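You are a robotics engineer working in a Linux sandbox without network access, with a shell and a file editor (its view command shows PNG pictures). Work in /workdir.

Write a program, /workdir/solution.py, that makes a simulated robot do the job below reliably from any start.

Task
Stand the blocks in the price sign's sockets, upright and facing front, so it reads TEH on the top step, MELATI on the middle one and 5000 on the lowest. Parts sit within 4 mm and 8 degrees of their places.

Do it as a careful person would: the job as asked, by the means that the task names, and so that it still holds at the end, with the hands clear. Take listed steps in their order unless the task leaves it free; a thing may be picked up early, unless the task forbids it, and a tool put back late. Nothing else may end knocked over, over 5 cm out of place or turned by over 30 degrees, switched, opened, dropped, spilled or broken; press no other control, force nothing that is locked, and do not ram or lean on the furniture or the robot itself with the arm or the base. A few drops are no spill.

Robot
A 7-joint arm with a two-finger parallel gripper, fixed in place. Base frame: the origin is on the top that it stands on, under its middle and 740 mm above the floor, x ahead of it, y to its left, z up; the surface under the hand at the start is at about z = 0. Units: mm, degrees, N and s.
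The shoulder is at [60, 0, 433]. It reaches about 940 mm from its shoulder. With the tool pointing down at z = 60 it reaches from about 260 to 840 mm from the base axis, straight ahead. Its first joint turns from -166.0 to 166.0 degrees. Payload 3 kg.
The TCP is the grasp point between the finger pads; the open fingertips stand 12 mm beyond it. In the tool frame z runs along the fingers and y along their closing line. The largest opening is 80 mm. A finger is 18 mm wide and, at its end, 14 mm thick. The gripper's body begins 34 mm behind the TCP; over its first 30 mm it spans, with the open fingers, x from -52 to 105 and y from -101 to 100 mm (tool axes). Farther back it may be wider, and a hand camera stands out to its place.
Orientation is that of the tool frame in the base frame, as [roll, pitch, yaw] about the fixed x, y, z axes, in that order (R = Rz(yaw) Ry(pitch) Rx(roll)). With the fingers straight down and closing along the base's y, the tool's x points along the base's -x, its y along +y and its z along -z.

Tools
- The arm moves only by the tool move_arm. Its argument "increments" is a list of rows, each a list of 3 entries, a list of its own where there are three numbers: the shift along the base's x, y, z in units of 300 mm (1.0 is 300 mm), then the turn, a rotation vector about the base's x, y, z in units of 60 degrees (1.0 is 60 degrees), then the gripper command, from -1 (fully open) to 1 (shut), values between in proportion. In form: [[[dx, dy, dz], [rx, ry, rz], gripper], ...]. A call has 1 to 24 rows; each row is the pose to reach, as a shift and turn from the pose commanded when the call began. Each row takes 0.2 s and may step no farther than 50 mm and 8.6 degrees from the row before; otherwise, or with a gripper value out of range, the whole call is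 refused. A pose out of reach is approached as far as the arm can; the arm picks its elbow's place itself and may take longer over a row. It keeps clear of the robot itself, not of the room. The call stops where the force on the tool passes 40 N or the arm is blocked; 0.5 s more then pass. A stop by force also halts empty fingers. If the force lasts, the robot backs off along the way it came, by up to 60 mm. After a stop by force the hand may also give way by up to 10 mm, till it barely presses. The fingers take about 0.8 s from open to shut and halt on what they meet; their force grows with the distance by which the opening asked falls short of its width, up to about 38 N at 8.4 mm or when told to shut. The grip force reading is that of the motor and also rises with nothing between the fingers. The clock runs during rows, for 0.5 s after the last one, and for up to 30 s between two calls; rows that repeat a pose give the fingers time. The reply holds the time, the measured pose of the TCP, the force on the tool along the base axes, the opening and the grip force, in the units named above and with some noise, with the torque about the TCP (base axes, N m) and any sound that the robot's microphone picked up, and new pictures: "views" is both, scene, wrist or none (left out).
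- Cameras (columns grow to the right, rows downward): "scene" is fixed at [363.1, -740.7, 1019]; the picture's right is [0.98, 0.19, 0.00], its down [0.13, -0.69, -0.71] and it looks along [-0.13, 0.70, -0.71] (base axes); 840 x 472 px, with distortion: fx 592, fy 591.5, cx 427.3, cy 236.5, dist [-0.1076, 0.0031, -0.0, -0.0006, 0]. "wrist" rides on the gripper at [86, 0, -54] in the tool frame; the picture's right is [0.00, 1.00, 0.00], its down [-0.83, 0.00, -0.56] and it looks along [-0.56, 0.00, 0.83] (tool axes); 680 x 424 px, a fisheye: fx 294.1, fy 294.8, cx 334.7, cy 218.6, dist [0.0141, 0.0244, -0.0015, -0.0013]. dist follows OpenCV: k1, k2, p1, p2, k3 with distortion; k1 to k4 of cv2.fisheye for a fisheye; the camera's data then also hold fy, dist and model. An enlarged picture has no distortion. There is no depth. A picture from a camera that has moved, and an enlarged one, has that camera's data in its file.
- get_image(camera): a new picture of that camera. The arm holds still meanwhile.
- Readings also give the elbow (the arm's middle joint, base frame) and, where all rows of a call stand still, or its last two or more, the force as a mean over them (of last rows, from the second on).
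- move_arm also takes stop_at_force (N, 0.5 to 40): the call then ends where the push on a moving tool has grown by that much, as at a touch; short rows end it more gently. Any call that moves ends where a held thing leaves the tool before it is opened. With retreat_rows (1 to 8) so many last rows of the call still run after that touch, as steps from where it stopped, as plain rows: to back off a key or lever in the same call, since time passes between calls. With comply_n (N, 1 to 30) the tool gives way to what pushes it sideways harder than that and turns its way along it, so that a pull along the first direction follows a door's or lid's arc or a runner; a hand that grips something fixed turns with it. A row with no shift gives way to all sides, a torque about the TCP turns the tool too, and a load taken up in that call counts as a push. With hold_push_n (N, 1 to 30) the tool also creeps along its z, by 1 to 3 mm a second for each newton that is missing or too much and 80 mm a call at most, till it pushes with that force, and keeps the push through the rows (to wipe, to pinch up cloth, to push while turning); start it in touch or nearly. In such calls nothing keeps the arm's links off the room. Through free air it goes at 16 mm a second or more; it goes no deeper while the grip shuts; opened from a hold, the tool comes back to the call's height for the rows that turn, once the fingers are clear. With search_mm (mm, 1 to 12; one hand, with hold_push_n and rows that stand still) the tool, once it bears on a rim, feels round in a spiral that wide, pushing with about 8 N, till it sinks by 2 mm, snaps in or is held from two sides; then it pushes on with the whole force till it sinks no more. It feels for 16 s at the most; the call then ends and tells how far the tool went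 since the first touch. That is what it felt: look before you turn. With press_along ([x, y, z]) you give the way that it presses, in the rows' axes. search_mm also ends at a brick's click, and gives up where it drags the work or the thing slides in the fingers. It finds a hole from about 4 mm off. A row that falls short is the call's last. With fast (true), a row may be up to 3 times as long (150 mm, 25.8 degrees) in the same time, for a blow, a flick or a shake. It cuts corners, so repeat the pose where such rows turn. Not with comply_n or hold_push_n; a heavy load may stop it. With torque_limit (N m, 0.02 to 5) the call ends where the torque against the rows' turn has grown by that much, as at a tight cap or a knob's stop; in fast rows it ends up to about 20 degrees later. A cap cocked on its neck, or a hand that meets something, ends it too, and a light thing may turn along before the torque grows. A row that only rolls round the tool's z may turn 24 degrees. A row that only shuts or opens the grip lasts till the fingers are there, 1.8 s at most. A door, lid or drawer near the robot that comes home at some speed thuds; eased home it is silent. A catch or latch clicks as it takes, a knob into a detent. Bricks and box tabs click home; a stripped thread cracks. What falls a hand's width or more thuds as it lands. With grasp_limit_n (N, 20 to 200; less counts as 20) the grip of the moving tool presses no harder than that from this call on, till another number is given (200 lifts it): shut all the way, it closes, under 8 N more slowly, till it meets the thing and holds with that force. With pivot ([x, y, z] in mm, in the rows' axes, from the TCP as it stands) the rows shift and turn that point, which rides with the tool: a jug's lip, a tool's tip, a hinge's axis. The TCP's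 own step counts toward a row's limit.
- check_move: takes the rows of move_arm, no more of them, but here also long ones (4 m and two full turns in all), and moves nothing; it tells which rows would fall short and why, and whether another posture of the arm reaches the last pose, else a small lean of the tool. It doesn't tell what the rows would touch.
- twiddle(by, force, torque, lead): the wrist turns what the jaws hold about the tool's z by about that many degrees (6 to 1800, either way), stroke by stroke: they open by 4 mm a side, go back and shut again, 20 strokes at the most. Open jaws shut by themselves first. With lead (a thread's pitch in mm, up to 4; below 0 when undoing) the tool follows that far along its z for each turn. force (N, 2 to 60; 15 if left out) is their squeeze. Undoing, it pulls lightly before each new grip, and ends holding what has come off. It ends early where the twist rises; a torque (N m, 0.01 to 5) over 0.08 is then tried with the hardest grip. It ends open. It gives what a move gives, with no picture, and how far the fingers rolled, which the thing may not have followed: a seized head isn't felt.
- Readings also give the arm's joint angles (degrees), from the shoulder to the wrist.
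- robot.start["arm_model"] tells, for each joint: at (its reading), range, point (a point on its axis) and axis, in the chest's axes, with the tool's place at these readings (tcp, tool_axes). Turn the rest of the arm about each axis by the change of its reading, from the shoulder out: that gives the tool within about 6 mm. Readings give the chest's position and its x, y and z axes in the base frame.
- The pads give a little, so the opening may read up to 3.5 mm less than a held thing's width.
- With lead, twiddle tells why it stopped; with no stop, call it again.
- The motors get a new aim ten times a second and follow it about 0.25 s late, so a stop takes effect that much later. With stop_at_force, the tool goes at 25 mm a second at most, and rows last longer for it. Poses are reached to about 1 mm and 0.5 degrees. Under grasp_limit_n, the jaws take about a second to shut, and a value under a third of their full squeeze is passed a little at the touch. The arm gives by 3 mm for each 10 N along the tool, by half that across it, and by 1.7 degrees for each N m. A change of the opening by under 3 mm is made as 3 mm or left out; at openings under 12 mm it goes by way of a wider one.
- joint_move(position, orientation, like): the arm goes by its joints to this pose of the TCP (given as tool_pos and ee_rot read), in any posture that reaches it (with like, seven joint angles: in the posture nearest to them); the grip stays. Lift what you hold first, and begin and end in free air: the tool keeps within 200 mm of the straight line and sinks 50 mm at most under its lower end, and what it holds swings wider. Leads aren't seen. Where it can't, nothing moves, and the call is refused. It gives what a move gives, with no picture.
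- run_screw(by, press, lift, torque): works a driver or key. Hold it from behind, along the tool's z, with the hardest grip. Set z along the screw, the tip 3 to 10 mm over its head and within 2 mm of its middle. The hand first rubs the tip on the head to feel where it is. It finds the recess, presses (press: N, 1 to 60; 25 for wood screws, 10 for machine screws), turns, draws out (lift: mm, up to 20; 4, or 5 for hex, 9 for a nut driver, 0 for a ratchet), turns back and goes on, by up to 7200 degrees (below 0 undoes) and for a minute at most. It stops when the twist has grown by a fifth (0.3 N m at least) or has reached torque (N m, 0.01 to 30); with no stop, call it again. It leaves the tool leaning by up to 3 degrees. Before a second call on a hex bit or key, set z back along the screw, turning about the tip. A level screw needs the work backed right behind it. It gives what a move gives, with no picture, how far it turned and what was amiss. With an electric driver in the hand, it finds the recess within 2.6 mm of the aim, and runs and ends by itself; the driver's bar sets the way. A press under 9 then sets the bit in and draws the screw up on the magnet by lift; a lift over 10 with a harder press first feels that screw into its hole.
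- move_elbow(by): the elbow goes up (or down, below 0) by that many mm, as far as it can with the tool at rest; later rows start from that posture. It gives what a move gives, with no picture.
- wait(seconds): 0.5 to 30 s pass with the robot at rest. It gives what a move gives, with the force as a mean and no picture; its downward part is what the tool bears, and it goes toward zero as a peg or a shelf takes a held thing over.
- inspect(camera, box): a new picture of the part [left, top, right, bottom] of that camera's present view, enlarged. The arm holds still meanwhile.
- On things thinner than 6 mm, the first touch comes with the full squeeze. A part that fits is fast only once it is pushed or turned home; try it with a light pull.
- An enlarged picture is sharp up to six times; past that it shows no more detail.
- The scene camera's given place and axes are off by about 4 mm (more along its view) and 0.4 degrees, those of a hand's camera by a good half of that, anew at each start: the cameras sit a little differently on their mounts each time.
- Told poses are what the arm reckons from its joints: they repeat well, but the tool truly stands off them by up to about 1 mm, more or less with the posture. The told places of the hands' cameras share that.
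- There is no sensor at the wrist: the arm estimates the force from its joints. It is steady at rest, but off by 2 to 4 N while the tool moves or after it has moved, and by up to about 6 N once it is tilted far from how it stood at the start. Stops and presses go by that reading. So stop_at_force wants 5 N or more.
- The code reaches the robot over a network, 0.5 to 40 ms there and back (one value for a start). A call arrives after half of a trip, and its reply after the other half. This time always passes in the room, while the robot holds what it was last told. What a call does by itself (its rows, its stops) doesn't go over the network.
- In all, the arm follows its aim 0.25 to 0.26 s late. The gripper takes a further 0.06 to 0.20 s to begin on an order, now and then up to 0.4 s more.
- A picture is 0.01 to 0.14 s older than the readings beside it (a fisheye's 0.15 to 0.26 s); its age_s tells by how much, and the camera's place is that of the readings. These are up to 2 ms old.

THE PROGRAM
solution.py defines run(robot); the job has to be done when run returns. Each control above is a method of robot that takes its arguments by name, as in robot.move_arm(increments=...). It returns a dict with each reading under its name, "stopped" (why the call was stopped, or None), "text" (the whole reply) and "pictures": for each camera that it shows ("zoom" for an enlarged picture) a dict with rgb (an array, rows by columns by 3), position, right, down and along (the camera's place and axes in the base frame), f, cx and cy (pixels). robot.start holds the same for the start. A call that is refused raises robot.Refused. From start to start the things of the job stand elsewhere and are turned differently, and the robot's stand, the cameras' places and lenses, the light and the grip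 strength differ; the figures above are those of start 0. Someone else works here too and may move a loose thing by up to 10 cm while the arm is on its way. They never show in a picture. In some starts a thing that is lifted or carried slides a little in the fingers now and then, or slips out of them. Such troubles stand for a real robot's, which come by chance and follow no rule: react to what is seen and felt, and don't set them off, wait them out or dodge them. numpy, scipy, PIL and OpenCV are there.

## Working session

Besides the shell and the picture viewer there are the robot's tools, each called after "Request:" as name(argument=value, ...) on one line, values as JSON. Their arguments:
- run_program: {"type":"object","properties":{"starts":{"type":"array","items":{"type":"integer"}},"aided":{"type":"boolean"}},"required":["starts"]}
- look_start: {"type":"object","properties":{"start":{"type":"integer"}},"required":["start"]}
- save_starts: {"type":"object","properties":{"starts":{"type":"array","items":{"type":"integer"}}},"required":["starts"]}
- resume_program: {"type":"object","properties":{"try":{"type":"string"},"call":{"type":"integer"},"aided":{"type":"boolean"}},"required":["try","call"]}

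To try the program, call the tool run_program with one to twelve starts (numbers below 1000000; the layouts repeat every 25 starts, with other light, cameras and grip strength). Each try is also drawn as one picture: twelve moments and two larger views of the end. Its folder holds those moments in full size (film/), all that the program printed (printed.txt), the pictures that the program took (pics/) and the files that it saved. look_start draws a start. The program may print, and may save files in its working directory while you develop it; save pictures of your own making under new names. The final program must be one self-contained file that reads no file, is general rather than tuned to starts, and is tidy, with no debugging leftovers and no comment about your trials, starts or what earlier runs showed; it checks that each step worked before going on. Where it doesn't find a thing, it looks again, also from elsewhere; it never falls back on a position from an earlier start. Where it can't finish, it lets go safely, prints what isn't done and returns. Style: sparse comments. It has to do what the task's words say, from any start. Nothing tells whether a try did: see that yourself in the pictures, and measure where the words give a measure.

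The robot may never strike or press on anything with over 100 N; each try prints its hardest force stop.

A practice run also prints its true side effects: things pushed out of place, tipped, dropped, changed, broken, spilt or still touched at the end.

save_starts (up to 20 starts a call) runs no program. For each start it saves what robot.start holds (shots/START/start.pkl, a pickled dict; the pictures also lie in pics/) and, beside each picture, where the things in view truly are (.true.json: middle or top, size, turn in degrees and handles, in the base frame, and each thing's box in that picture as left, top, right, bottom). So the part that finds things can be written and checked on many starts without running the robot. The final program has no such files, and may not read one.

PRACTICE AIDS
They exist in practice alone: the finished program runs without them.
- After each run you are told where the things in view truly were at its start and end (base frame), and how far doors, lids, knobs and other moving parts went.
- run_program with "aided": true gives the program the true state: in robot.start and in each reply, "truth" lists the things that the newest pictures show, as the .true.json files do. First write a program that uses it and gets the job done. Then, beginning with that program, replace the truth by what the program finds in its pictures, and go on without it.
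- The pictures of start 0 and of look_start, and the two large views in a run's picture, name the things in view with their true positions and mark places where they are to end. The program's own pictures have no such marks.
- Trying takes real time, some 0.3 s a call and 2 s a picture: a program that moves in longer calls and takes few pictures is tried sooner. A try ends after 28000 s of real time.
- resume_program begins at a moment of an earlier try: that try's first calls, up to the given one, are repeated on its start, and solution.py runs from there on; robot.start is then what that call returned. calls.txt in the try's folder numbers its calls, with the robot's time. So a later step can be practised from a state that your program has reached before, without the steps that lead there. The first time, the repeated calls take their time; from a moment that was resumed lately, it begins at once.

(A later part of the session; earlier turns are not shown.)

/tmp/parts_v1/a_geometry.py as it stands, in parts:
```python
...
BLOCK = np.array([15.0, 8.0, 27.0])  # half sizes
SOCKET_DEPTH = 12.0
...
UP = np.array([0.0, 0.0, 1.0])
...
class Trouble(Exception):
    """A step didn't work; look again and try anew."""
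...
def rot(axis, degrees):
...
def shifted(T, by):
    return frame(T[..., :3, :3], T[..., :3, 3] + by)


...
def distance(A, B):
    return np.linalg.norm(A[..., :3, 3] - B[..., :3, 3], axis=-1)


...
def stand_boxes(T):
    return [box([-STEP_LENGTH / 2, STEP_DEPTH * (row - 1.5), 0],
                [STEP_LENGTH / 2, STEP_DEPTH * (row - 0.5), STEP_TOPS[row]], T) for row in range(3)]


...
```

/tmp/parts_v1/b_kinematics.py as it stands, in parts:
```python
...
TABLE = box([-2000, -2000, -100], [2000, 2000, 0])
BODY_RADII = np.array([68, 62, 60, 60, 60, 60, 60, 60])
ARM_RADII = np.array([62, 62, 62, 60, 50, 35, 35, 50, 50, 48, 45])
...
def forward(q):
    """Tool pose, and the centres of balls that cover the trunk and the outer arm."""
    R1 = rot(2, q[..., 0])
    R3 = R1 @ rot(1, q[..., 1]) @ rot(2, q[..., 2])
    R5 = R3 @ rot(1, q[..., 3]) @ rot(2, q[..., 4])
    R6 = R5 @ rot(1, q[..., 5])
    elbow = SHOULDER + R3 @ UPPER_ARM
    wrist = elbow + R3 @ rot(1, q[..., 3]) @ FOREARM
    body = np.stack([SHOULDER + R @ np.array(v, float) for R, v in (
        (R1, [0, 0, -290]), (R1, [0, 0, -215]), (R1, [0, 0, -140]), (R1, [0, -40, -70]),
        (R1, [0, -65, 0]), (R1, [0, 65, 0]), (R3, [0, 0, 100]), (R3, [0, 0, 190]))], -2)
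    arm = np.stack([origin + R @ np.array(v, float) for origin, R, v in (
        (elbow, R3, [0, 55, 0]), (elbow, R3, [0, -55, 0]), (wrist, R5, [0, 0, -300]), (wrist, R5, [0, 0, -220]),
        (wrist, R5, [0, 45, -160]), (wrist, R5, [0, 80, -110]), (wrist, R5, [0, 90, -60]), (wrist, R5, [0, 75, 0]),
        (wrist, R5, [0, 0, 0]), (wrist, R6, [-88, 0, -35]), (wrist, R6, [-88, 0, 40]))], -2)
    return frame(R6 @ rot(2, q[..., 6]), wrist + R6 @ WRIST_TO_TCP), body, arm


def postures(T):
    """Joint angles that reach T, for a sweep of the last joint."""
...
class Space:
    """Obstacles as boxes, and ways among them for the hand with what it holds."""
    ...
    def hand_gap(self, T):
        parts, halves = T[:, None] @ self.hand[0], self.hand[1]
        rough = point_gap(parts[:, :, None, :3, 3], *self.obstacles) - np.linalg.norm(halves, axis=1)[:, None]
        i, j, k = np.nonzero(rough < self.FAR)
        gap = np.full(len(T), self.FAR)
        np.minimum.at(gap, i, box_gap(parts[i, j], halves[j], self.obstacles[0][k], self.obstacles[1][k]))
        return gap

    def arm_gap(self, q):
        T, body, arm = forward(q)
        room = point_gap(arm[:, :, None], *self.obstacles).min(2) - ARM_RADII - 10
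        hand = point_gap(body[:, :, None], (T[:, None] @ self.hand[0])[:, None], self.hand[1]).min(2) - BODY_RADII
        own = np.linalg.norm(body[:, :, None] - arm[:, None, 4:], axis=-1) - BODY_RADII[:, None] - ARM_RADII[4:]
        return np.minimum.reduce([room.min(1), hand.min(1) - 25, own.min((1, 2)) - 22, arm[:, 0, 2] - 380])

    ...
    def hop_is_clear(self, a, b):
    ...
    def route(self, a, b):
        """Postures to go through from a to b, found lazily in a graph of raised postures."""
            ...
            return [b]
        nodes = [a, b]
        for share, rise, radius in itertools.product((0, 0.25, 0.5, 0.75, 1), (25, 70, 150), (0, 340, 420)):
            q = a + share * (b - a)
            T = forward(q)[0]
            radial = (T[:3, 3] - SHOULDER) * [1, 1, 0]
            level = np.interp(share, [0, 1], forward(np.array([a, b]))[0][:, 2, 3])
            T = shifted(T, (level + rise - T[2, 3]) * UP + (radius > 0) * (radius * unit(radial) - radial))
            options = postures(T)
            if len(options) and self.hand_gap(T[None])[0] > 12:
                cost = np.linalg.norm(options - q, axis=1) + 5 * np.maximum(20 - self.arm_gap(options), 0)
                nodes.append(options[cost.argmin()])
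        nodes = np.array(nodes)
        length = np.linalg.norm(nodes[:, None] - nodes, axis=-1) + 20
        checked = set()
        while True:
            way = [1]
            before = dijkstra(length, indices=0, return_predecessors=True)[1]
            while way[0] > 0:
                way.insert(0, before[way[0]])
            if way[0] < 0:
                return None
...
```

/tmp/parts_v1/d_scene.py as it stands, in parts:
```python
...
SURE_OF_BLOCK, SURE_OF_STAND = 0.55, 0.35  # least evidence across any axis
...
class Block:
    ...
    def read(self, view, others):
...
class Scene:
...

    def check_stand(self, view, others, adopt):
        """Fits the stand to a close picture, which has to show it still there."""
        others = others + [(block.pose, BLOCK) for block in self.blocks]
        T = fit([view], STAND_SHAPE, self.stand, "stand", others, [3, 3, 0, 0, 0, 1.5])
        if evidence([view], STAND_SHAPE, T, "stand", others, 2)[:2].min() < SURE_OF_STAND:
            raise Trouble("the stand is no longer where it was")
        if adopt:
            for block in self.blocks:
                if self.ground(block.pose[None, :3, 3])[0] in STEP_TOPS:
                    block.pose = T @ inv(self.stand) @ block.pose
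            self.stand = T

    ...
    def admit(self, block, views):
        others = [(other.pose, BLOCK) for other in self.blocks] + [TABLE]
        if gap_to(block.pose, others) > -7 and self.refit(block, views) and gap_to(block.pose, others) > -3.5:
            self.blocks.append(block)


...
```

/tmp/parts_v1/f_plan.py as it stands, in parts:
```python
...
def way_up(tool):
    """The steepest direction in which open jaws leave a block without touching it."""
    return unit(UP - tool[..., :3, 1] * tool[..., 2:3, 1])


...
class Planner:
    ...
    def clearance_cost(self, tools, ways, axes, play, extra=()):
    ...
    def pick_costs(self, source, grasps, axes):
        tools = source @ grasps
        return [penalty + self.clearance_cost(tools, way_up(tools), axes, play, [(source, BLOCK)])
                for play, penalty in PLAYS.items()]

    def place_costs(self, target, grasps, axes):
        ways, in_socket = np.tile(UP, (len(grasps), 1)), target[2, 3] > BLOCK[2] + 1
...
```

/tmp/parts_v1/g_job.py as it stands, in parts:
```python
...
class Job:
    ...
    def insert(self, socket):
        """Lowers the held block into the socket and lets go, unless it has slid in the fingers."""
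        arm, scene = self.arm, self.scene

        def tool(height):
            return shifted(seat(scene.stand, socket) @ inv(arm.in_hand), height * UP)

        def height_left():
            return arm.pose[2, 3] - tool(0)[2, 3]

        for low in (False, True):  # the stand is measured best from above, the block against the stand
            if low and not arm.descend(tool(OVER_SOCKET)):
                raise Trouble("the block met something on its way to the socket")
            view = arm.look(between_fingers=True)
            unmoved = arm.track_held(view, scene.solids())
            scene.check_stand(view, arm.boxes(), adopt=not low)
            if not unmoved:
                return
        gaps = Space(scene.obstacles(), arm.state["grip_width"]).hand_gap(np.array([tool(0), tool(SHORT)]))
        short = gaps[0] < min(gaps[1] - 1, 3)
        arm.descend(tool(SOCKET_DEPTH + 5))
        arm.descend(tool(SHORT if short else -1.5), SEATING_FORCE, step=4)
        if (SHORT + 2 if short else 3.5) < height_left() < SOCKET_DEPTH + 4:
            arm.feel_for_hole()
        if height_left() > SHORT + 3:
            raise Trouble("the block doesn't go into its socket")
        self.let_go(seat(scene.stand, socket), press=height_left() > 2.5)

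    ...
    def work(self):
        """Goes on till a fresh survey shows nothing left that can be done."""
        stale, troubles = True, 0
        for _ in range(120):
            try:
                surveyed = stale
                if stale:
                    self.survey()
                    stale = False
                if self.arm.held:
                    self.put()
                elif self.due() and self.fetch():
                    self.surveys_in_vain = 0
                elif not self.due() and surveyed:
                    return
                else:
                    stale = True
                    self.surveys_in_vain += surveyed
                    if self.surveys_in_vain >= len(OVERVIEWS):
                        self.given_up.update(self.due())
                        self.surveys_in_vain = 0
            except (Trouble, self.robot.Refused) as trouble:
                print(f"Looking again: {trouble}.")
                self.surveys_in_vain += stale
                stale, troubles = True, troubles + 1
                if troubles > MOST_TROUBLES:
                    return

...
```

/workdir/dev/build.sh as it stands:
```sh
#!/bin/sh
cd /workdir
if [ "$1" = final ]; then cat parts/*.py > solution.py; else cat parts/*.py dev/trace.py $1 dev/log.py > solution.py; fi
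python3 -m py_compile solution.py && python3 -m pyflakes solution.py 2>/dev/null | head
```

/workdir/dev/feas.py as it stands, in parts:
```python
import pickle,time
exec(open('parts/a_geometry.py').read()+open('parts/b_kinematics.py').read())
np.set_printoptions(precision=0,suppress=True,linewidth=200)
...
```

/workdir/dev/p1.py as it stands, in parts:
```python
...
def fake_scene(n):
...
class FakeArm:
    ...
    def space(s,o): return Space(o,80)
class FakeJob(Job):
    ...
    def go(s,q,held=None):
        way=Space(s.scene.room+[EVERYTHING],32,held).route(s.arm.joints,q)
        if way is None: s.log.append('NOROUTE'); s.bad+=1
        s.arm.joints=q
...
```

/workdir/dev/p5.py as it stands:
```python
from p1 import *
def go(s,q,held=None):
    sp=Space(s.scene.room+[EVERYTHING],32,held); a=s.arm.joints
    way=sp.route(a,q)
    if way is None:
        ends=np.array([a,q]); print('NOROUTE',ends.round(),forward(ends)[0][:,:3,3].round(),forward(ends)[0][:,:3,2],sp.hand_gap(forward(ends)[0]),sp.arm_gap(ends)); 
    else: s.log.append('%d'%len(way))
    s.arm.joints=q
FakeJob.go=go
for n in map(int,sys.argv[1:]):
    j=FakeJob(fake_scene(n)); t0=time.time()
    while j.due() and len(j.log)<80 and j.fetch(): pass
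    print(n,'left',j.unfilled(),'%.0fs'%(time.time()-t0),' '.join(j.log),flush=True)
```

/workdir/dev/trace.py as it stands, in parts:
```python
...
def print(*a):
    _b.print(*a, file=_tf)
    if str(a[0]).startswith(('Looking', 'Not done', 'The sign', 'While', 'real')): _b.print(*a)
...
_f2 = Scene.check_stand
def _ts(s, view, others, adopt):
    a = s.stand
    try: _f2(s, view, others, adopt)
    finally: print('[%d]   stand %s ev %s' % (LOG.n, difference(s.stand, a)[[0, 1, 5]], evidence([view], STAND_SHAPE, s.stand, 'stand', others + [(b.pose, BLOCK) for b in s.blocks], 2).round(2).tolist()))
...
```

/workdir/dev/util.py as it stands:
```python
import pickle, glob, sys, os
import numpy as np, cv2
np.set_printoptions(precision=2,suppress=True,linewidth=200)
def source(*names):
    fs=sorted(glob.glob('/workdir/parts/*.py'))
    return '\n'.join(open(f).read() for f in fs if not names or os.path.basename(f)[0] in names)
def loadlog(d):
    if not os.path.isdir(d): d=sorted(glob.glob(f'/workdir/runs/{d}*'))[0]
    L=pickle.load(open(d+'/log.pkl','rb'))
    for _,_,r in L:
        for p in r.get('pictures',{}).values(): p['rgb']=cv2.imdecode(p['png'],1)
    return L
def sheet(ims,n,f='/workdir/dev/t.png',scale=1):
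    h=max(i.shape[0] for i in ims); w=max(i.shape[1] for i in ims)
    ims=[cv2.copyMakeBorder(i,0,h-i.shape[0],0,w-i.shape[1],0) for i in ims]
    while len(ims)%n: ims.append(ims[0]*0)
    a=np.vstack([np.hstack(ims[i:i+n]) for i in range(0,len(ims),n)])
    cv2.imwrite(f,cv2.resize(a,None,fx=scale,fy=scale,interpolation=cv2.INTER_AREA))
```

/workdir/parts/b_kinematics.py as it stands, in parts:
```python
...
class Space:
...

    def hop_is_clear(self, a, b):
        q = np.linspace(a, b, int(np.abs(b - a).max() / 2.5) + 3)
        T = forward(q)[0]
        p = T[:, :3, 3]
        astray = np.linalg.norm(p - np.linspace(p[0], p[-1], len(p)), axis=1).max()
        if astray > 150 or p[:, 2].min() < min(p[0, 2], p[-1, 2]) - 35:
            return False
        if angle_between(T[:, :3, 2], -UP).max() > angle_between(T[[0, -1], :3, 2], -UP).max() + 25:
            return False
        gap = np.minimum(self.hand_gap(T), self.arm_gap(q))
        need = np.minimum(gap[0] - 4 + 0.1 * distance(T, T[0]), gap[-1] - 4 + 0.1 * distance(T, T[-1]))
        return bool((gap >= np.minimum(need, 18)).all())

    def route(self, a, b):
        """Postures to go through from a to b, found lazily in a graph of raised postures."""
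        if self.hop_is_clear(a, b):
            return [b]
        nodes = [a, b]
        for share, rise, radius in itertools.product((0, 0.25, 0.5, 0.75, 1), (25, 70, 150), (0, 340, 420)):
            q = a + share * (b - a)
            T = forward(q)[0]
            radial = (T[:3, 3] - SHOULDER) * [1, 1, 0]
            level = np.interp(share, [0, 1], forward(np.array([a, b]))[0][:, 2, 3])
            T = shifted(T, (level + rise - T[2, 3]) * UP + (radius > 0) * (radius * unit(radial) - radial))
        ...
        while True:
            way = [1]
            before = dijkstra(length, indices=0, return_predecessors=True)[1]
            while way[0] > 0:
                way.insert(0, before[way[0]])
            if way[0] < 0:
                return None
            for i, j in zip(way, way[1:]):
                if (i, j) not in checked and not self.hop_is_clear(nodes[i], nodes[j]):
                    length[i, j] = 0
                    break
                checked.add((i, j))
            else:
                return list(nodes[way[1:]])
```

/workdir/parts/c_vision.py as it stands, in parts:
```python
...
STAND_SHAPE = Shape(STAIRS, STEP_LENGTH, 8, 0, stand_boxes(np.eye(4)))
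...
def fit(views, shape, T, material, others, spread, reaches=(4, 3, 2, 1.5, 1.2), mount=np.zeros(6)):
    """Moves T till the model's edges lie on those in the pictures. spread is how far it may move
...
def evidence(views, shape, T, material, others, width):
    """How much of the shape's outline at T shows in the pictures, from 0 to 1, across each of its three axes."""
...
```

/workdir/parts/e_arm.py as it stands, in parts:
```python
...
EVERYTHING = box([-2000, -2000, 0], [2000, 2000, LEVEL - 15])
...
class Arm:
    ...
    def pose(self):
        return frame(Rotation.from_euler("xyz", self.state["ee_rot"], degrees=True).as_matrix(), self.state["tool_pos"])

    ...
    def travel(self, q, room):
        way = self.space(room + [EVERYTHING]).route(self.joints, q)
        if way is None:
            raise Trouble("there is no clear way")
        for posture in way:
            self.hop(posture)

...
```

```bash
cd /workdir; python3 - <<'E'
import re
def sub(f,a,b):
    s=open(f).read(); assert s.count(a)==1,(f,a,s.count(a)); open(f,'w').write(s.replace(a,b))
k='parts/b_kinematics.py'
sub(k,"BODY_RADII = np.array([68, 62, 60, 60, 60, 60, 60, 60])","BODY_RADII = np.array([32, 68, 62, 60, 60, 60, 60, 60, 60])")
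sub(k,"""        (R1, [0, 0, -290]), (R1, [0, 0, -215]), (R1, [0, 0, -140]), (R1, [0, -40, -70]),
        (R1, [0, -65, 0]), (R1, [0, 65, 0]), (R3, [0, 0, 100]), (R3, [0, 0, 190]))], -2)""",
"""        (rot(2, 0 * q[..., 0]), [50, 0, -248]), (R1, [0, 0, -290]), (R1, [0, 0, -215]), (R1, [0, 0, -140]),
        (R1, [0, -40, -70]), (R1, [0, -65, 0]), (R1, [0, 65, 0]), (R3, [0, 0, 100]), (R3, [0, 0, 190]))], -2)""")
sub(k,"""            options = postures(T)
            if len(options) and self.hand_gap(T[None])[0] > 12:
                cost = np.linalg.norm(options - q, axis=1) + 5 * np.maximum(20 - self.arm_gap(options), 0)
                nodes.append(options[cost.argmin()])
""","""            options = postures(T)
            gap = np.minimum(self.arm_gap(options), self.hand_gap(T[None]))
            cost = np.where(gap > 12, np.linalg.norm(options - q, axis=1) + 5 * np.maximum(20 - gap, 0), np.inf)
            if np.isfinite(cost).any():
                nodes.append(options[cost.argmin()])
""")
d='parts/d_scene.py'
sub(d,'''    def check_stand(self, view, others, adopt):
        """Fits the stand to a close picture, which has to show it still there."""
        others = others + [(block.pose, BLOCK) for block in self.blocks]
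        T = fit([view], STAND_SHAPE, self.stand, "stand", others, [3, 3, 0, 0, 0, 1.5])
        if evidence([view], STAND_SHAPE, T, "stand", others, 2)[:2].min() < SURE_OF_STAND:
            raise Trouble("the stand is no longer where it was")
        if adopt:
''','''    def check_stand(self, view, others, whole):
        """Checks that the stand is still there; a picture of the whole of it also corrects its pose."""
        others = others + [(block.pose, BLOCK) for block in self.blocks]
        T = fit([view], STAND_SHAPE, self.stand, "stand", others, [3, 3, 0, 0, 0, 1.5])
        if evidence([view], STAND_SHAPE, T, "stand", others, 2)[:2].min() < (0.45 if whole else 0.2):
            raise Trouble("the stand is no longer where it was")
        if whole:
''')
sub(d,"""        others = [(other.pose, BLOCK) for other in self.blocks] + [TABLE]
""","""        sunk_stand = stand_boxes(shifted(self.stand, -SOCKET_DEPTH * UP))
        others = [(other.pose, BLOCK) for other in self.blocks] + sunk_stand + [TABLE]
""")
sub('parts/g_job.py',"adopt=not low","whole=not low")
sub('dev/trace.py',"def _ts(s, view, others, adopt):","def _ts(s, view, others, whole):")
sub('dev/trace.py',"_f2(s, view, others, adopt)","_f2(s, view, others, whole)")
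f='parts/f_plan.py'
sub(f,"""        tools = source @ grasps
        return [penalty + self.clearance_cost(tools, way_up(tools), axes, play, [(source, BLOCK)])
""","""        tools = source @ grasps
        misses = sum((distance(tools, T) < 40) & (np.abs(tools[:, :3, 1] @ T[:3, 1]) > 0.9) for T in self.failures)
        barred = np.where(misses >= 2, np.inf, 0)
        return [barred + penalty + self.clearance_cost(tools, way_up(tools), axes, play, [(source, BLOCK)])
""")
sub('parts/g_job.py',"""                    stale = True
                    self.surveys_in_vain += surveyed
""","""                    stale, self.failures = True, []
                    self.surveys_in_vain += surveyed
""")
E
cd dev; (python3 p5.py 7 14 23 24 20 15 0 1 2 3 4 5 6 > /tmp/pa.txt 2>&1 &) ; python3 p5.py 8 9 10 11 12 13 16 17 18 19 21 22 > /tmp/pb.txt 2>&1; sleep 45; cat /tmp/pa.txt /tmp/pb.txt
```

```text
7 left [] 36s [] 1 1 5^(y -20/-20):24 1 1 0:21 1 1 0:21 1 1 0>table0(x 30/30):21 1 2 0(y 10/10):24 1 2 M(y -10/-10) 1 2 E 1 2 L(y -20/-20) 1 1 T 1 2 I(y 10/10) 1 1 A>table0(x 30/30):21 1 2 A 1 1 T(x 30/30):8 3 2 E 2 2 H
NOROUTE [[  75.   12.  -61.  155. -150.  -22.   81.]
 [  -7.   10.  -33.  159. -147.  -24.   15.]] [[286.  93. 197.]
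 [254. -75. 190.]] [[ 0.    0.   -1.  ]
 [-0.01  0.17 -0.98]] [30. 30.] [14.04 10.33]
14 left [] 22s [3] 1 1 0(x 30/30):24 1 1 5(y 10/10):24 1 1 0^(y 10/10):24 3 4 0^:24 2 1 M 1 2 E 1 1 L(y 10/10) 2 2 A(y -10/-10) 1 2 T 1 2 I 2 T(y -10/-10):8 1 2 E 1 2 H
23 left [] 60s [0] 1 2 5>table0 1 3 5(x -10/-10):24 2 2 0(x 30/30):24 1 2 0:21 1 2 E>table0 2 2 0>table0 2 2 0^(y 10/10):21 1 2 M 2 2 E 2 3 L(y 10/10) 2 2 A 1 1 T(y -10/-10) 1 2 I(y -10/-10) 1 3 T 3 2 E(y -10/-10):8 1 2 H
24 left [] 19s [] 2 2 5^(y -20/-20):24 1 2 0:21 1 1 0:21 1 1 0>table0(x 20/20):21 1 2 0:21 1 2 M 1 2 E 1 2 L(y -10/-10) 1 1 A(y 20/20) 1 2 T(y 10/10) 1 2 I 1 1 T(y 10/10):8 1 2 E 1 2 H
20 left [] 28s [] 1 1 5:21 1 1 0:21 1 3 0:21 2 2 0(y 10/10):24 1 2 M 1 1 E 1 1 L 1 1 T(y 10/10) 1 2 I 1 2 A>table0(x 30/30):21 1 2 A(y 10/10) 1 2 T(x 40/40):8 1 2 E(y 10/10):8 2 2 H:21
15 left [] 34s [] 1 1 5:21 1 1 0:21 1 1 0(y 10/10):24 1 2 0>table0(x 10/10):24 1 1 0(y 10/10):24 1 1 M 1 2 E 1 1 L 1 1 T(y 10/10) 1 2 I(y -10/-10) 2 2 A>table0(x 40/40):21 2 2 A 1 2 T(x 40/40):8 2 2 E 1 2 H(y 10/10)
0 left [] 20s [] 1 1 5:21 1 1 0(y 10/10):24 1 2 0:21 2 2 0(y 10/10):24 1 2 M 1 2 E 1 1 L 2 2 A(y -10/-10) 1 1 T(y 10/10) 2 2 I 1 3 T(y -10/-10) 2 2 E 1 2 H
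1 left [] 28s [] 1 1 5:21 1 1 0(y 10/10):24 1 1 0:21 1 2 0(y -10/-10):24 1 2 M 1 2 E 1 1 L 1 1 T(y 10/10) 1 2 I 1 2 A>table0(x 40/40):21 1 2 A 1 3 T(x -10/-10):8 3 4 E 1 1 H(y 10/10)
2 left [] 21s [] 1 1 5:21 1 1 0:21 1 1 0:21 1 2 0>table0(x 30/30):21 1 2 0:21 1 2 M 1 2 E 1 1 L 1 2 A(y -10/-10) 1 2 T 2 2 I(y 10/10) 1 2 T(y -10/-10):8 1 2 E(y -10/-10):8 1 2 H
3 left [] 23s [] 1 3 5:21 2 1 0:21 1 1 0(y 10/10):24 2 2 0>table0(y -10/-10):8 1 1 0^(y 10/10):24 1 2 M 1 2 E 1 1 L 1 2 A(y -20/-20) 1 1 T(y 10/10) 1 2 I(y -10/-10) 1 3 T(x -10/-10):8 1 2 E(y -10/-10):8 1 2 H(y 10/10):8
8 left [] 23s [] 1 1 5:21 1 1 0:21 1 1 0:21 2 2 0(y -10/-10):24 2 2 M 1 2 E 1 2 L 2 2 A(y 40/40):21 1 1 T 1 2 I(y -10/-10) 1 3 T(x -10/-10):8 1 2 E(y -10/-10):8 1 1 H(y 20/20)
9 left [] 23s [] 1 2 5^(y -20/-20):24 1 2 0:21 1 2 0:21 1 1 0>table0(x 30/30):21 1 2 0:21 1 2 M 1 2 E 1 2 L(y -20/-20) 2 2 A(y -10/-10) 1 2 T 1 2 I 1 2 T 1 2 E 1 2 H
10 left [] 21s [] 1 1 5(y -10/-10):24 1 1 0:21 1 1 0:21 1 2 0>table0(x 30/30):21 1 2 0:21 1 2 M 1 2 E 1 2 L(y -10/-10) 1 2 A(y 20/20) 1 1 T 1 2 I(y 10/10) 1 2 T(y -10/-10):8 1 2 E(y -10/-10):8 1 2 H
11 left [] 20s [] 1 1 5^(y -20/-20):24 1 1 0:21 1 1 0:21 1 2 0^(y -20/-20):24 1 2 M(y 10/10) 1 2 E 1 2 L(y 20/20) 1 2 A(y 10/10) 1 2 T 1 2 I 1 2 T 2 4 E 1 2 H
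12 left [] 18s [] 1 2 5^(y -20/-20):24 1 2 0:21 1 1 0:21 1 2 0(y -10/-10):24 1 2 M 1 2 E 1 2 L(y -10/-10) 1 2 A(y -10/-10) 1 2 T 1 2 I 1 2 T(y -10/-10):8 1 1 E(y 10/10):8 1 2 H:21
13 left [] 21s [] 1 1 5:21 1 1 0:21 1 1 0:21 2 2 0(y -10/-10):24 1 2 M 1 2 E 1 1 L 2 2 A(y 50/50):24 1 1 T:21 1 2 I(y 10/10) 1 3 T(x -10/-10):8 1 2 E(y -10/-10):8 1 2 H
16 left [] 22s [] 1 1 5(y -10/-10):24 1 1 0:21 1 1 0:21 1 2 0>table0(x 30/30):21 1 2 0:21 1 2 M 1 2 E 1 2 L(y -10/-10) 1 2 A(y -10/-10) 1 1 T 1 2 I 1 2 T(y -10/-10):8 1 2 E 1 2 H
17 left [] 31s [] 1 1 5:21 1 1 0:21 1 1 0:21 2 2 0(y -10/-10):24 2 2 M 1 2 E 1 1 L 1 1 T:21 3 3 I 1 2 A>table0(x 30/30):21 1 2 A 1 2 T(x 40/40):8 3 2 E 2 2 H(y 10/10):8
18 left [] 23s [] 1 1 5(y -10/-10):24 1 1 0:21 1 1 0:21 1 1 0>table0(x 30/30):21 1 2 0:21 1 2 M 1 2 E 1 1 L(y -10/-10) 1 2 A(y 20/20) 1 1 T:21 1 2 I(y 20/20) 1 2 T(y -10/-10) 1 2 E 1 2 H
19 left [] 31s [] 1 1 0:21 1 1 0:21 1 2 5>table0(y -30/-30) 2 2 5:21 1 1 0>table0(x 30/30):21 1 2 0:21 1 2 M(y -10/-10) 1 2 E 1 2 L(y -20/-20) 1 2 A(y -10/-10) 1 1 T 1 2 I(y 10/10) 1 2 T(y -10/-10) 1 2 E 1 2 H
21 left [] 16s [] 2 1 5(y -10/-10):24 1 1 0:21 1 1 0:21 3 2 0:21 2 2 M 1 2 E 1 2 L(y -10/-10) 1 2 A 1 1 T:21 1 2 I 1 2 T(y -10/-10) 1 2 E(y 10/10):8 1 2 H
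22 left [] 18s [] 1 1 5(y -10/-10):24 1 1 0:21 1 1 0:21 2 2 0^(y 20/20):24 2 2 M 1 2 E 1 1 L 1 2 A(y -10/-10) 1 1 T 1 2 I 1 2 T(y -10/-10):8 1 2 E 1 2 H
```

```bash
cd /workdir; cat /tmp/pa.txt | tail -3; cat > dev/p6.py <<'E'
from p1 import *
sc=fake_scene(14)
a=np.array([75,12,-61,155,-150,-22,81.]); b=np.array([-7,10,-33,159,-147,-24,15.])
sp=Space(sc.room+[EVERYTHING],32,None)
print(sp.arm_gap(np.array([a,b])))
q=np.linspace(a,b,12); print(sp.arm_gap(q), forward(q)[0][:,:3,3])
print(sp.route(a,b))
E
cd dev; python3 p6.py
```

```text
3 left [] 23s [] 1 3 5:21 2 1 0:21 1 1 0(y 10/10):24 2 2 0>table0(y -10/-10):8 1 1 0^(y 10/10):24 1 2 M 1 2 E 1 1 L 1 2 A(y -20/-20) 1 1 T(y 10/10) 1 2 I(y -10/-10) 1 3 T(x -10/-10):8 1 2 E(y -10/-10):8 1 2 H(y 10/10):8
4 left [] 21s [] 1 1 5:21 1 1 0:21 1 1 0(y 10/10):24 1 2 0>table0(x 30/30):21 1 2 0:21 1 2 M 1 2 E 1 1 L 1 2 A(y -10/-10) 1 1 T 2 2 I(y 10/10) 1 2 T(y -10/-10):8 1 2 E(y -10/-10):8 1 2 H
5 left [] 22s [] 1 1 5(y -10/-10):24 1 1 0:21 1 1 0:21 1 2 0>table0(x 30/30):21 1 2 0:21 1 2 M 1 2 E 1 2 L 1 2 A(y -10/-10) 1 2 T 1 2 I(y 10/10) 1 2 T(y -10/-10):8 1 2 E(y -10/-10):8 1 2 H
[13.51  7.39]
[13.51 10.76 10.07 11.44 14.74 17.88 19.57 19.79 18.5  15.71 11.4   7.39] [[282.96  96.34 197.03]
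 [285.03  78.4  195.36]
 [285.8   60.89 193.91]
 [285.37  43.89 192.67]
 [283.84  27.44 191.64]
 [281.31  11.59 190.8 ]
 [277.86  -3.64 190.16]
 [273.58 -18.22 189.71]
 [268.56 -32.15 189.43]
 [262.85 -45.42 189.33]
 [256.52 -58.04 189.39]
 [249.63 -70.02 189.61]]
None
```

```bash
cd /workdir; cat > dev/ed.py <<'E'
def sub(f,a,b):
    import glob
    f=glob.glob(f'/workdir/parts/{f}*.py')[0] if len(f)==1 else f
    s=open(f).read(); assert s.count(a)==1,(f,a,s.count(a)); open(f,'w').write(s.replace(a,b))
E
cd dev; python3 - <<'E'
from ed import sub
sub('b',"def hop_is_clear(self, a, b):","def hop_is_clear(self, a, b, margin):")
sub('b',"np.minimum(need, 18)","np.minimum(need, margin)")
sub('b',"def route(self, a, b):","def route(self, a, b, margin):")
sub('b',"if self.hop_is_clear(a, b):","if self.hop_is_clear(a, b, margin):")
sub('b',"self.hop_is_clear(nodes[i], nodes[j])","self.hop_is_clear(nodes[i], nodes[j], margin)")
sub('e',"""        way = self.space(room + [EVERYTHING]).route(self.joints, q)
""","""        space = self.space(room + [EVERYTHING])
        way = space.route(self.joints, q, 18) or space.route(self.joints, q, 8)
""")
sub('p5.py',"way=sp.route(a,q)","way=sp.route(a,q,18) or sp.route(a,q,8)")
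sub('p1.py',".route(s.arm.joints,q)",".route(s.arm.joints,q,8)")
sub('p6.py',"sp.route(a,b)","sp.route(a,b,8)")
E
python3 p6.py | tail -1; cd ..; dev/build.sh; cat /tmp/pa.txt | tail -1
```

```text
[array([  -7.,   10.,  -33.,  159., -147.,  -24.,   15.])]
6 left [] 19s [] 1 1 5:21 1 1 0(y 10/10):24 1 2 0:21 2 2 0(y 10/10):24 1 1 M 1 2 E 1 1 L 2 2 A(y -10/-10) 1 1 T(y 10/10) 2 2 I 1 2 T(y -10/-10):8 2 2 E 1 2 H
```

Request:
run_program(starts=[107,114,124,120])

```text
start 107: the program ran to its end; ended at 1117 s after 564 calls; force stops 0; side effects: none; picture: runs/021_start107/film.png
truly, at the start (base frame, mm): stepped sign stand middle [284.0, 384.0, 45.0], turned -84.0 degrees; letter block middle [247.0, 129.0, 31.0], turned -84.0 degrees; letter block middle [258.0, 684.0, 31.0], turned -98.0 degrees; letter block middle [324.0, 196.0, 31.0], turned -84.0 degrees; letter block middle [350.0, 730.0, 31.0], turned -98.0 degrees; letter block middle [344.0, 24.0, 31.0], turned -84.0 degrees; letter block middle [275.0, 799.0, 31.0], turned -98.0 degrees; letter block middle [253.0, 72.0, 31.0], turned -84.0 degrees; letter block middle [334.0, 615.0, 31.0], turned -98.0 degrees; letter block middle [331.0, 139.0, 31.0], turned -84.0 degrees; number block middle [359.0, 787.0, 31.0], turned -98.0 degrees; number block middle [266.0, 742.0, 31.0], turned -98.0 degrees; number block middle [260.0, 14.0, 31.0], turned -84.0 degrees; number block middle [342.0, 672.0, 31.0], turned -98.0 degrees; blue letter tray middle [295.0, 106.0, 7.0], turned -84.0 degrees
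truly, at the end (base frame, mm): stepped sign stand middle [284.0, 384.0, 45.0], turned -84.0 degrees; letter block middle [282.0, 327.0, 73.0], turned -85.0 degrees; letter block middle [271.0, 439.0, 73.0], turned -84.0 degrees; letter block middle [329.0, 349.0, 105.0], turned -84.0 degrees; letter block middle [267.0, 477.0, 73.0], turned -84.0 degrees; letter block middle [326.0, 388.0, 105.0], turned -84.0 degrees; letter block middle [274.0, 401.0, 73.0], turned -85.0 degrees; letter block middle [278.0, 363.0, 73.0], turned -84.0 degrees; letter block middle [322.0, 426.0, 105.0], turned -84.0 degrees; letter block middle [286.0, 288.0, 73.0], turned -84.0 degrees; number block middle [221.0, 434.0, 41.0], turned -84.0 degrees; number block middle [229.0, 359.0, 41.0], turned -84.0 degrees; number block middle [232.0, 321.0, 41.0], turned -84.0 degrees; number block middle [225.0, 397.0, 41.0], turned -84.0 degrees; blue letter tray middle [294.0, 106.0, 7.0], turned -83.0 degrees; teal letter tray middle [307.0, 706.0, 7.0], turned -98.0 degrees
Looking again: the block has slipped out of the fingers.
Looking again: a block is no longer where it was.
Looking again: a block is no longer where it was.
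Looking again: the block has slipped out of the fingers.
Looking again: the fingers missed a block.
The sign reads TEH MELATI 5000.
real 1159 s, cpu 140 s

start 114: the program ran to its end; ended at 504 s after 274 calls; force stops 1, the hardest at 42 N; side effects: none; picture: runs/021_start114/film.png
truly, at the start (base frame, mm): stepped sign stand middle [302.0, 187.0, 45.0], turned -95.0 degrees; letter block middle [254.0, -75.0, 31.0], turned -87.0 degrees; letter block middle [255.0, 473.0, 31.0], turned -101.0 degrees; letter block middle [335.0, -12.0, 31.0], turned -87.0 degrees; letter block middle [350.0, 515.0, 31.0], turned -101.0 degrees; letter block middle [346.0, -185.0, 31.0], turned -87.0 degrees; letter block middle [277.0, 587.0, 31.0], turned -101.0 degrees; letter block middle [257.0, -132.0, 31.0], turned -87.0 degrees; letter block middle [328.0, 401.0, 31.0], turned -101.0 degrees; letter block middle [339.0, -70.0, 31.0], turned -87.0 degrees; number block middle [360.0, 572.0, 31.0], turned -101.0 degrees; number block middle [266.0, 530.0, 31.0], turned -101.0 degrees; number block middle [261.0, -190.0, 31.0], turned -87.0 degrees; number block middle [339.0, 458.0, 31.0], turned -101.0 degrees; teal letter tray middle [305.0, 493.0, 7.0], turned -101.0 degrees
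truly, at the end (base frame, mm): stepped sign stand middle [302.0, 187.0, 45.0], turned -95.0 degrees; letter block middle [347.0, 221.0, 105.0], turned -95.0 degrees; letter block middle [300.0, 244.0, 73.0], turned -95.0 degrees; letter block middle [340.0, 145.0, 105.0], turned -95.0 degrees; letter block middle [303.0, 282.0, 73.0], turned -96.0 degrees; letter block middle [344.0, 182.0, 105.0], turned -95.0 degrees; letter block middle [296.0, 206.0, 73.0], turned -96.0 degrees; letter block middle [293.0, 169.0, 73.0], turned -95.0 degrees; letter block middle [289.0, 131.0, 73.0], turned -96.0 degrees; letter block middle [285.0, 94.0, 73.0], turned -95.0 degrees; number block middle [250.0, 249.0, 41.0], turned -95.0 degrees; number block middle [246.0, 211.0, 41.0], turned -95.0 degrees; number block middle [242.0, 173.0, 41.0], turned -96.0 degrees; number block middle [240.0, 135.0, 41.0], turned -95.0 degrees; teal letter tray middle [305.0, 493.0, 7.0], turned -101.0 degrees; blue letter tray middle [301.0, -101.0, 7.0], turned -87.0 degrees
The sign reads TEH MELATI 5000.
real 547 s, cpu 53 s

start 124: the program ran to its end; ended at 543 s after 284 calls; force stops 0; side effects: none; picture: runs/021_start124/film.png
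truly, at the start (base frame, mm): stepped sign stand middle [446.0, -319.0, 45.0], turned 179.0 degrees; letter block middle [208.0, -251.0, 31.0], turned 173.0 degrees; letter block middle [697.0, -244.0, 31.0], turned -178.0 degrees; letter block middle [256.0, -342.0, 31.0], turned 173.0 degrees; letter block middle [758.0, -327.0, 31.0], turned -178.0 degrees; letter block middle [83.0, -322.0, 31.0], turned 173.0 degrees; letter block middle [813.0, -240.0, 31.0], turned -178.0 degrees; letter block middle [151.0, -244.0, 31.0], turned 173.0 degrees; letter block middle [642.0, -331.0, 31.0], turned -178.0 degrees; letter block middle [199.0, -335.0, 31.0], turned 173.0 degrees; number block middle [816.0, -324.0, 31.0], turned -178.0 degrees; number block middle [755.0, -242.0, 31.0], turned -178.0 degrees; number block middle [93.0, -238.0, 31.0], turned 173.0 degrees; number block middle [700.0, -329.0, 31.0], turned -178.0 degrees
truly, at the end (base frame, mm): stepped sign stand middle [446.0, -319.0, 45.0], turned 179.0 degrees; letter block middle [483.0, -362.0, 105.0], turned 179.0 degrees; letter block middle [503.0, -313.0, 73.0], turned 179.0 degrees; letter block middle [407.0, -360.0, 105.0], turned 179.0 degrees; letter block middle [541.0, -313.0, 73.0], turned 179.0 degrees; letter block middle [445.0, -361.0, 105.0], turned 179.0 degrees; letter block middle [465.0, -312.0, 73.0], turned 179.0 degrees; letter block middle [427.0, -311.0, 73.0], turned 179.0 degrees; letter block middle [389.0, -311.0, 73.0], turned 179.0 degrees; letter block middle [351.0, -310.0, 73.0], turned 179.0 degrees; number block middle [504.0, -263.0, 41.0], turned 179.0 degrees; number block middle [427.0, -261.0, 41.0], turned 179.0 degrees; number block middle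 [390.0, -261.0, 41.0], turned 179.0 degrees; number block middle [465.0, -262.0, 41.0], turned 179.0 degrees; blue letter tray middle [174.0, -292.0, 7.0], turned 173.0 degrees; teal letter tray middle [728.0, -288.0, 7.0], turned -178.0 degrees
Looking again: the hand met something on its way to a block.
The sign reads TEH MELATI 5000.
real 591 s, cpu 64 s

start 120: the program ran to its end; ended at 983 s after 494 calls; force stops 0; side effects: none; picture: runs/021_start120/film.png
truly, at the start (base frame, mm): stepped sign stand middle [391.0, 30.0, 45.0], turned -137.0 degrees; letter block middle [203.0, -135.0, 31.0], turned -131.0 degrees; letter block middle [587.0, 226.0, 31.0], turned -143.0 degrees; letter block middle [306.0, -146.0, 31.0], turned -131.0 degrees; letter block middle [685.0, 193.0, 31.0], turned -143.0 degrees; letter block middle [193.0, -278.0, 31.0], turned -131.0 degrees; letter block middle [680.0, 296.0, 31.0], turned -143.0 degrees; letter block middle [166.0, -179.0, 31.0], turned -131.0 degrees; letter block middle [592.0, 123.0, 31.0], turned -143.0 degrees; letter block middle [268.0, -190.0, 31.0], turned -131.0 degrees; number block middle [731.0, 228.0, 31.0], turned -143.0 degrees; number block middle [634.0, 261.0, 31.0], turned -143.0 degrees; number block middle [128.0, -223.0, 31.0], turned -131.0 degrees; number block middle [639.0, 158.0, 31.0], turned -143.0 degrees; teal letter tray middle [638.0, 207.0, 7.0], turned -143.0 degrees; green t-shirt middle [792.0, 414.0, 37.0], its own corners (two of the hem, then the upper outer ends) [[725.0, 362.0, 2.0], [777.0, 438.0, 2.0], [875.0, 354.0, 1.0], [698.0, 426.0, 1.0]], the middle of its top edge [902.0, 427.0, 7.0], 17% lying open
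truly, at the end (base frame, mm): stepped sign stand middle [388.0, 29.0, 45.0], turned -137.0 degrees; letter block middle [445.0, 24.0, 105.0], turned -138.0 degrees; letter block middle [425.0, 73.0, 73.0], turned -137.0 degrees; letter block middle [389.0, -27.0, 105.0], turned -137.0 degrees; letter block middle [453.0, 99.0, 73.0], turned -137.0 degrees; letter block middle [417.0, -2.0, 105.0], turned -138.0 degrees; letter block middle [397.0, 48.0, 73.0], turned -137.0 degrees; letter block middle [369.0, 22.0, 73.0], turned -137.0 degrees; letter block middle [341.0, -5.0, 73.0], turned -137.0 degrees; letter block middle [314.0, -30.0, 73.0], turned -137.0 degrees; number block middle [391.0, 110.0, 41.0], turned -138.0 degrees; number block middle [335.0, 59.0, 41.0], turned -138.0 degrees; number block middle [308.0, 33.0, 41.0], turned -137.0 degrees; number block middle [363.0, 85.0, 41.0], turned -138.0 degrees; teal letter tray middle [638.0, 207.0, 7.0], turned -143.0 degrees; blue letter tray middle [219.0, -186.0, 7.0], turned -131.0 degrees
Looking again: the block met something on its way to the table.
Looking again: a block didn't stay where it was put.
Looking again: the pictures of the stand don't agree.
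The sign reads TEH MELATI 5000.
real 1128 s, cpu 150 s
```

```bash
cd /workdir; python3 dev/sum.py 021_ | cut -c1-200; grep -n STOPPED runs/021_start114/trace.txt | head -30
```

```text
===== 021_start107 refused 2 looks 35 surveys 7
[39] feel_for_hole z 74.0
[40]   feel_for_hole -> z 65.3
[73] pick t=153 0 [259.  14.  31.] cost 114 x [ 0.   6.5 21. ] tilt 30 play 16 q [  9. -10.  -5. 170.  -2.  50.   0.] rest [ 60. 480.  27.] y0.0 up[0.0, 0.0, 1.0]
[144]   held False vs picked [ 2.9  0.2 -0.2 -0.   4.9  0. ] ev [0.77, 0.88, 0.74]
[146]   held False vs picked [-0.3 -0.1 -0.1 -0.   4.1  0. ] ev [0.88, 0.94, 0.88]
[148]   held False vs picked [ 0.  0. -0.  0.  0. -0.] ev [0.76, 0.78, 0.45]
   after [157] pick t=322 T [336. 616.  31.] cost 19 y [ 0.  0. 15.] tilt 0 play 16 q [ 64.  39.   2.  97.  -2.  43. -1
Looking again: the block has slipped out of the fingers.
      None 0.76 [336.  659.   16.3] y171.8 up[0.14, 0.99, 0.0] k=None
[224] pick t=458 A [253.  71.  31.] cost 94 x [0. 0. 0.] tilt 30 play 16 q [ 37.  -6. -21. 170.   4.  44.   6.] rest [ 60. 480.  27.] y0.0 up[0.0, 0.0, 1.0]
[241]   refit A False [0. 0. 0. 0. 0. 0.] ev [0.53, 0.46, 0.6]
   after [238] pick t=494 A [ 60. 481.  27.] cost 16 y [ 0.  0. 15.] tilt 0 play 16 q [ 90.  14.  -0. 141.   0.  25. -9
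Looking again: a block is no longer where it was.
      None 0.76 [336.9 659.3  20.2] y171.0 up[0.15, 0.99, -0.01] k=None
[281]   refit A False [0. 0. 0. 0. 0. 0.] ev [0.48, 0.43, 0.57]
   after [278] pick t=553 A [ 60. 481.  28.] cost 53 y [ 0.  0. 15.] tilt 0 play 16 q [ 91.  14.  -1. 142.  -0.  24. -9
Looking again: a block is no longer where it was.
      None 0.76 [336.6 659.1  20.4] y169.5 up[0.17, 0.99, -0.03] k=None
[311] pick t=603 A [ 60. 481.  27.] cost 28 x [ 0.  0. 15.] tilt 0 play 16 q [ 90.  14.   0. 141.  -0.  25.   0.] rest [520. 220.  27.] y-45.0 up[0.0, 0.0, 1.0]
[379] pick t=732 None [337. 659.  20.] cost 98 z [ 6. 11.  0.] tilt 22 play 16 q [  53.   54.   13.   73.   11.   62. -114.] rest [520. 220.   8.] y135.0 up[0.71, 0.71, 0.0]
[394] pick t=777 None [521. 221.   8.] cost 192 x [ 0.  9. 15.] tilt 20 play 16 q [  27.   29.    1.  117.   -8.   53. -192.] rest [520. 220.  27.] y135.0 up[0.0, 0.0, 1.0]
   after [414] pick t=821 T [520. 220.  27.] cost 26 y [ 0.  0. 15.] tilt 0 play 16 q [  29.   18.   -3.  135.    2.   
Looking again: the block has slipped out of the fingers.
      None 0.76 [505.3 265.3   8. ] y33.5 up[0.55, -0.83, 0.0] k=None
[436] pick t=858 None [505. 265.   8.] cost 184 x [ 0. 11.  8.] tilt 30 play 16 q [ -28.   38.   49.  129.    1.   33. -108.] rest [ 60. 480.  27.] y90.0 up[0.0, 0.0, 1.0]
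[456] pick t=903 T [ 59. 481.  27.] cost 155 y [ 12.   0. -15.] tilt 30 play 16 q [   2.   55.   72.  146. -120.   38.   78.] rest [ 60. 480.  15.] y90.0 up[-0.0, -1.0, 0.0]
[473] pick t=941 T [ 59. 480.  15.] cost 134 y [6. 0. 8.] tilt 30 play 16 q [  19.   38.   58.  141. -126.   23.   96.] rest [ 60. 480.  27.] y90.0 up[0.0, 0.0, 1.0]
[477]   refit T True [-0.2 -4.1 -0.   0.   0.   0.3] ev [0.94, 0.97, 0.89]
   after [473] pick t=941 T [ 59. 480.  15.] cost 134 y [6. 0. 8.] tilt 30 play 16 q [  19.   38.   58.  141. -126.   2
Looking again: the fingers missed a block.
[501] pick t=992 T [133. 527.  15.] cost 162 y [12.  0.  8.] tilt 20 play 16 q [ 84.  22.  -1. 144.   2.  -5.   0.] rest [ 60. 480.  27.] y90.0 up[0.0, 0.0, 1.0]
[516] pick t=1024 T [ 60. 480.  15.] cost 173 y [6. 0. 8.] tilt 30 play 16 q [  25.   33.   53.  140. -128.   18.  102.] rest [ 60. 480.  27.] y90.0 up[0.0, 0.0, 1.0]
The sign reads TEH MELATI 5000.
real 1159 s, cpu 140 s
least evidence refit/stand/held [0.43, 0.34, 0.43]
===== 021_start114 refused 11 looks 6 surveys 2
[23]   survey -> stand [302.  186.8  -0. ] y-95.4 up[0.0, 0.0, 1.0] tight [3] reseat [0.65
[70] let_go block off [-0.1  0.   5.   0.   0.1 -0.2] force [-2.9, 0.0, 0.4] press True
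[91] let_go block off [-0.5  0.1  5.1 -0.  -0.2 -0.1] force [-1.6, 0.8, 1.0] press True
The sign reads TEH MELATI 5000.
real 547 s, cpu 53 s
least evidence refit/stand/held [0.88, 0.5, 0.36]
===== 021_start120 refused 6 looks 29 surveys 5
      None 0.76 [ 204.5 -135.6   32.9] y-131.4 up[0.02, -0.02, -1.0] k=None
[65] feel_for_hole z 70.3
[66]   feel_for_hole -> z 61.5
[107]   refit M True [-0.8  0.2 -2.7  0.7  3.9 -1.9] ev [0.99, 1.0, 0.98]
[177] feel_for_hole z 96.1
[178]   feel_for_hole -> z 87.5
[181]   refit I True [-4.1  1.4 -0.1  0.6 -0.9 -1. ] ev [0.99, 1.0, 0.98]
[196] pick t=419 A [ 165. -180.   31.] cost 133 x [ 0.   6.5 24. ] tilt 30 play 16 q [-52. -10.  -2. 169. -10.  50.  -6.] rest [400. 340.  27.] y-45.0 up[0.0, 0.0, 1.0]
[240] pick t=505 T [345.  -5.  74.] cost 83 y [ 0.  0. 15.] tilt 10 play 7 q [ 22.  -9. -25. 171. -24.  26. -24.] rest [400. 340.  27.] y-90.0 up[0.0, 0.0, 1.0]
[266] pick t=574 0 [311.  32.  42.] cost 170 y [-6.  0. 24.] tilt 9 play 7 q [   0.    2.   -6.  158. -153.  -15.  -75.] rest [ 520. -180.   27.] y180.0 up[0.0, 0.0, 1.0]
[269]   refit 0 True [ 0.7  4.3 11.5  0.7 -0.1 -1.2] ev [0.93, 0.79, 0.87]
[277]   held False vs picked [ 0.8 -0.9 -3.3  0.   7.2 -0. ] ev [0.53, 0.4, 0.23]
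[279]   held True vs picked [ 0.7 -1.4 -3.3  0.   7.2 -0. ] ev [0.52, 0.37, 0.22]
   after [266] pick t=574 0 [311.  32.  42.] cost 170 y [-6.  0. 24.] tilt 9 play 7 q [   0.    2.   -6.  158. -153.  -
Looking again: the block met something on its way to the table.
[322]   held False vs picked [-9.6 -1.1  5.5  0.   8.   0. ] ev [0.67, 0.67, 0.32]
[324]   held True vs picked [-9.9 -0.7  5.4  0.   8.   0. ] ev [0.67, 0.69, 0.32]
[329]   refit 0 False [0. 0. 0. 0. 0. 0.] ev [0.18, 0.7, 0.34]
   after [266] pick t=574 0 [311.  32.  42.] cost 170 y [-6.  0. 24.] tilt 9 play 7 q [   0.    2.   -6.  158. -153.  -
Looking again: a block didn't stay where it was put.
[357] pick t=734 0 [ 516. -184.   27.] cost 22 y [6. 0. 0.] tilt 0 play 16 q [-26.  17.   3. 140.  -3.  23. -18.] rest [ 560. -140.   27.] y180.0 up[0.0, 0.0, 1.0]
   after [445] pick t=900 H [ 305. -147.   31.] cost 76 y [ 6.  0. 15.] tilt 0 play 16 q [  83.   50.  -90.  169.   81.
Looking again: the pictures of the stand don't agree.
The sign reads TEH MELATI 5000.
real 1128 s, cpu 150 s
least evidence refit/stand/held [0.18, 0.47, 0.22]
===== 021_start124 refused 0 looks 10 surveys 3
   after [20] pick t=34 5 [ 817. -324.   33.] cost 93 y [ 6.  0. 24.] tilt 12 play 16 q [-30.  61.  10.  60.  -7.  49. 
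Looking again: the hand met something on its way to a block.
[60] let_go block off [-0.1  0.5  5.   0.2  0.1  0.2] force [-0.9, 3.4, 0.9] press True
[98] pick t=197 0 [  94. -237.   31.] cost 99 x [ 0.   6.5 21. ] tilt 20 play 16 q [-86. -11.   3. 170.   7.  40.   6.] rest [540. -40.  27.] y-90.0 up[0.0, 0.0, 1.0]
[131]   refit M True [-4.1  1.9  0.   0.   0.   0.1] ev [0.99, 1.0, 0.97]
The sign reads TEH MELATI 5000.
real 591 s, cpu 64 s
least evidence refit/stand/held [0.59, 0.65, 0.69]
26:   [35] move_arm t=76.8 STOPPED: stopped in row 5: the force on the tool changed by as much a []
46:   [75] move_arm t=150.3 STOPPED: stopped in row 4: the force on the tool passed its limit at  []
55:   [96] move_arm t=189.6 STOPPED: stopped in row 4: the force on the tool changed by as much a []
117:   [220] move_arm t=418.0 STOPPED: stopped in row 5: the force on the tool changed by as much a []
137:   [258] move_arm t=481.2 STOPPED: stopped in row 5: the force on the tool changed by as much a []
```

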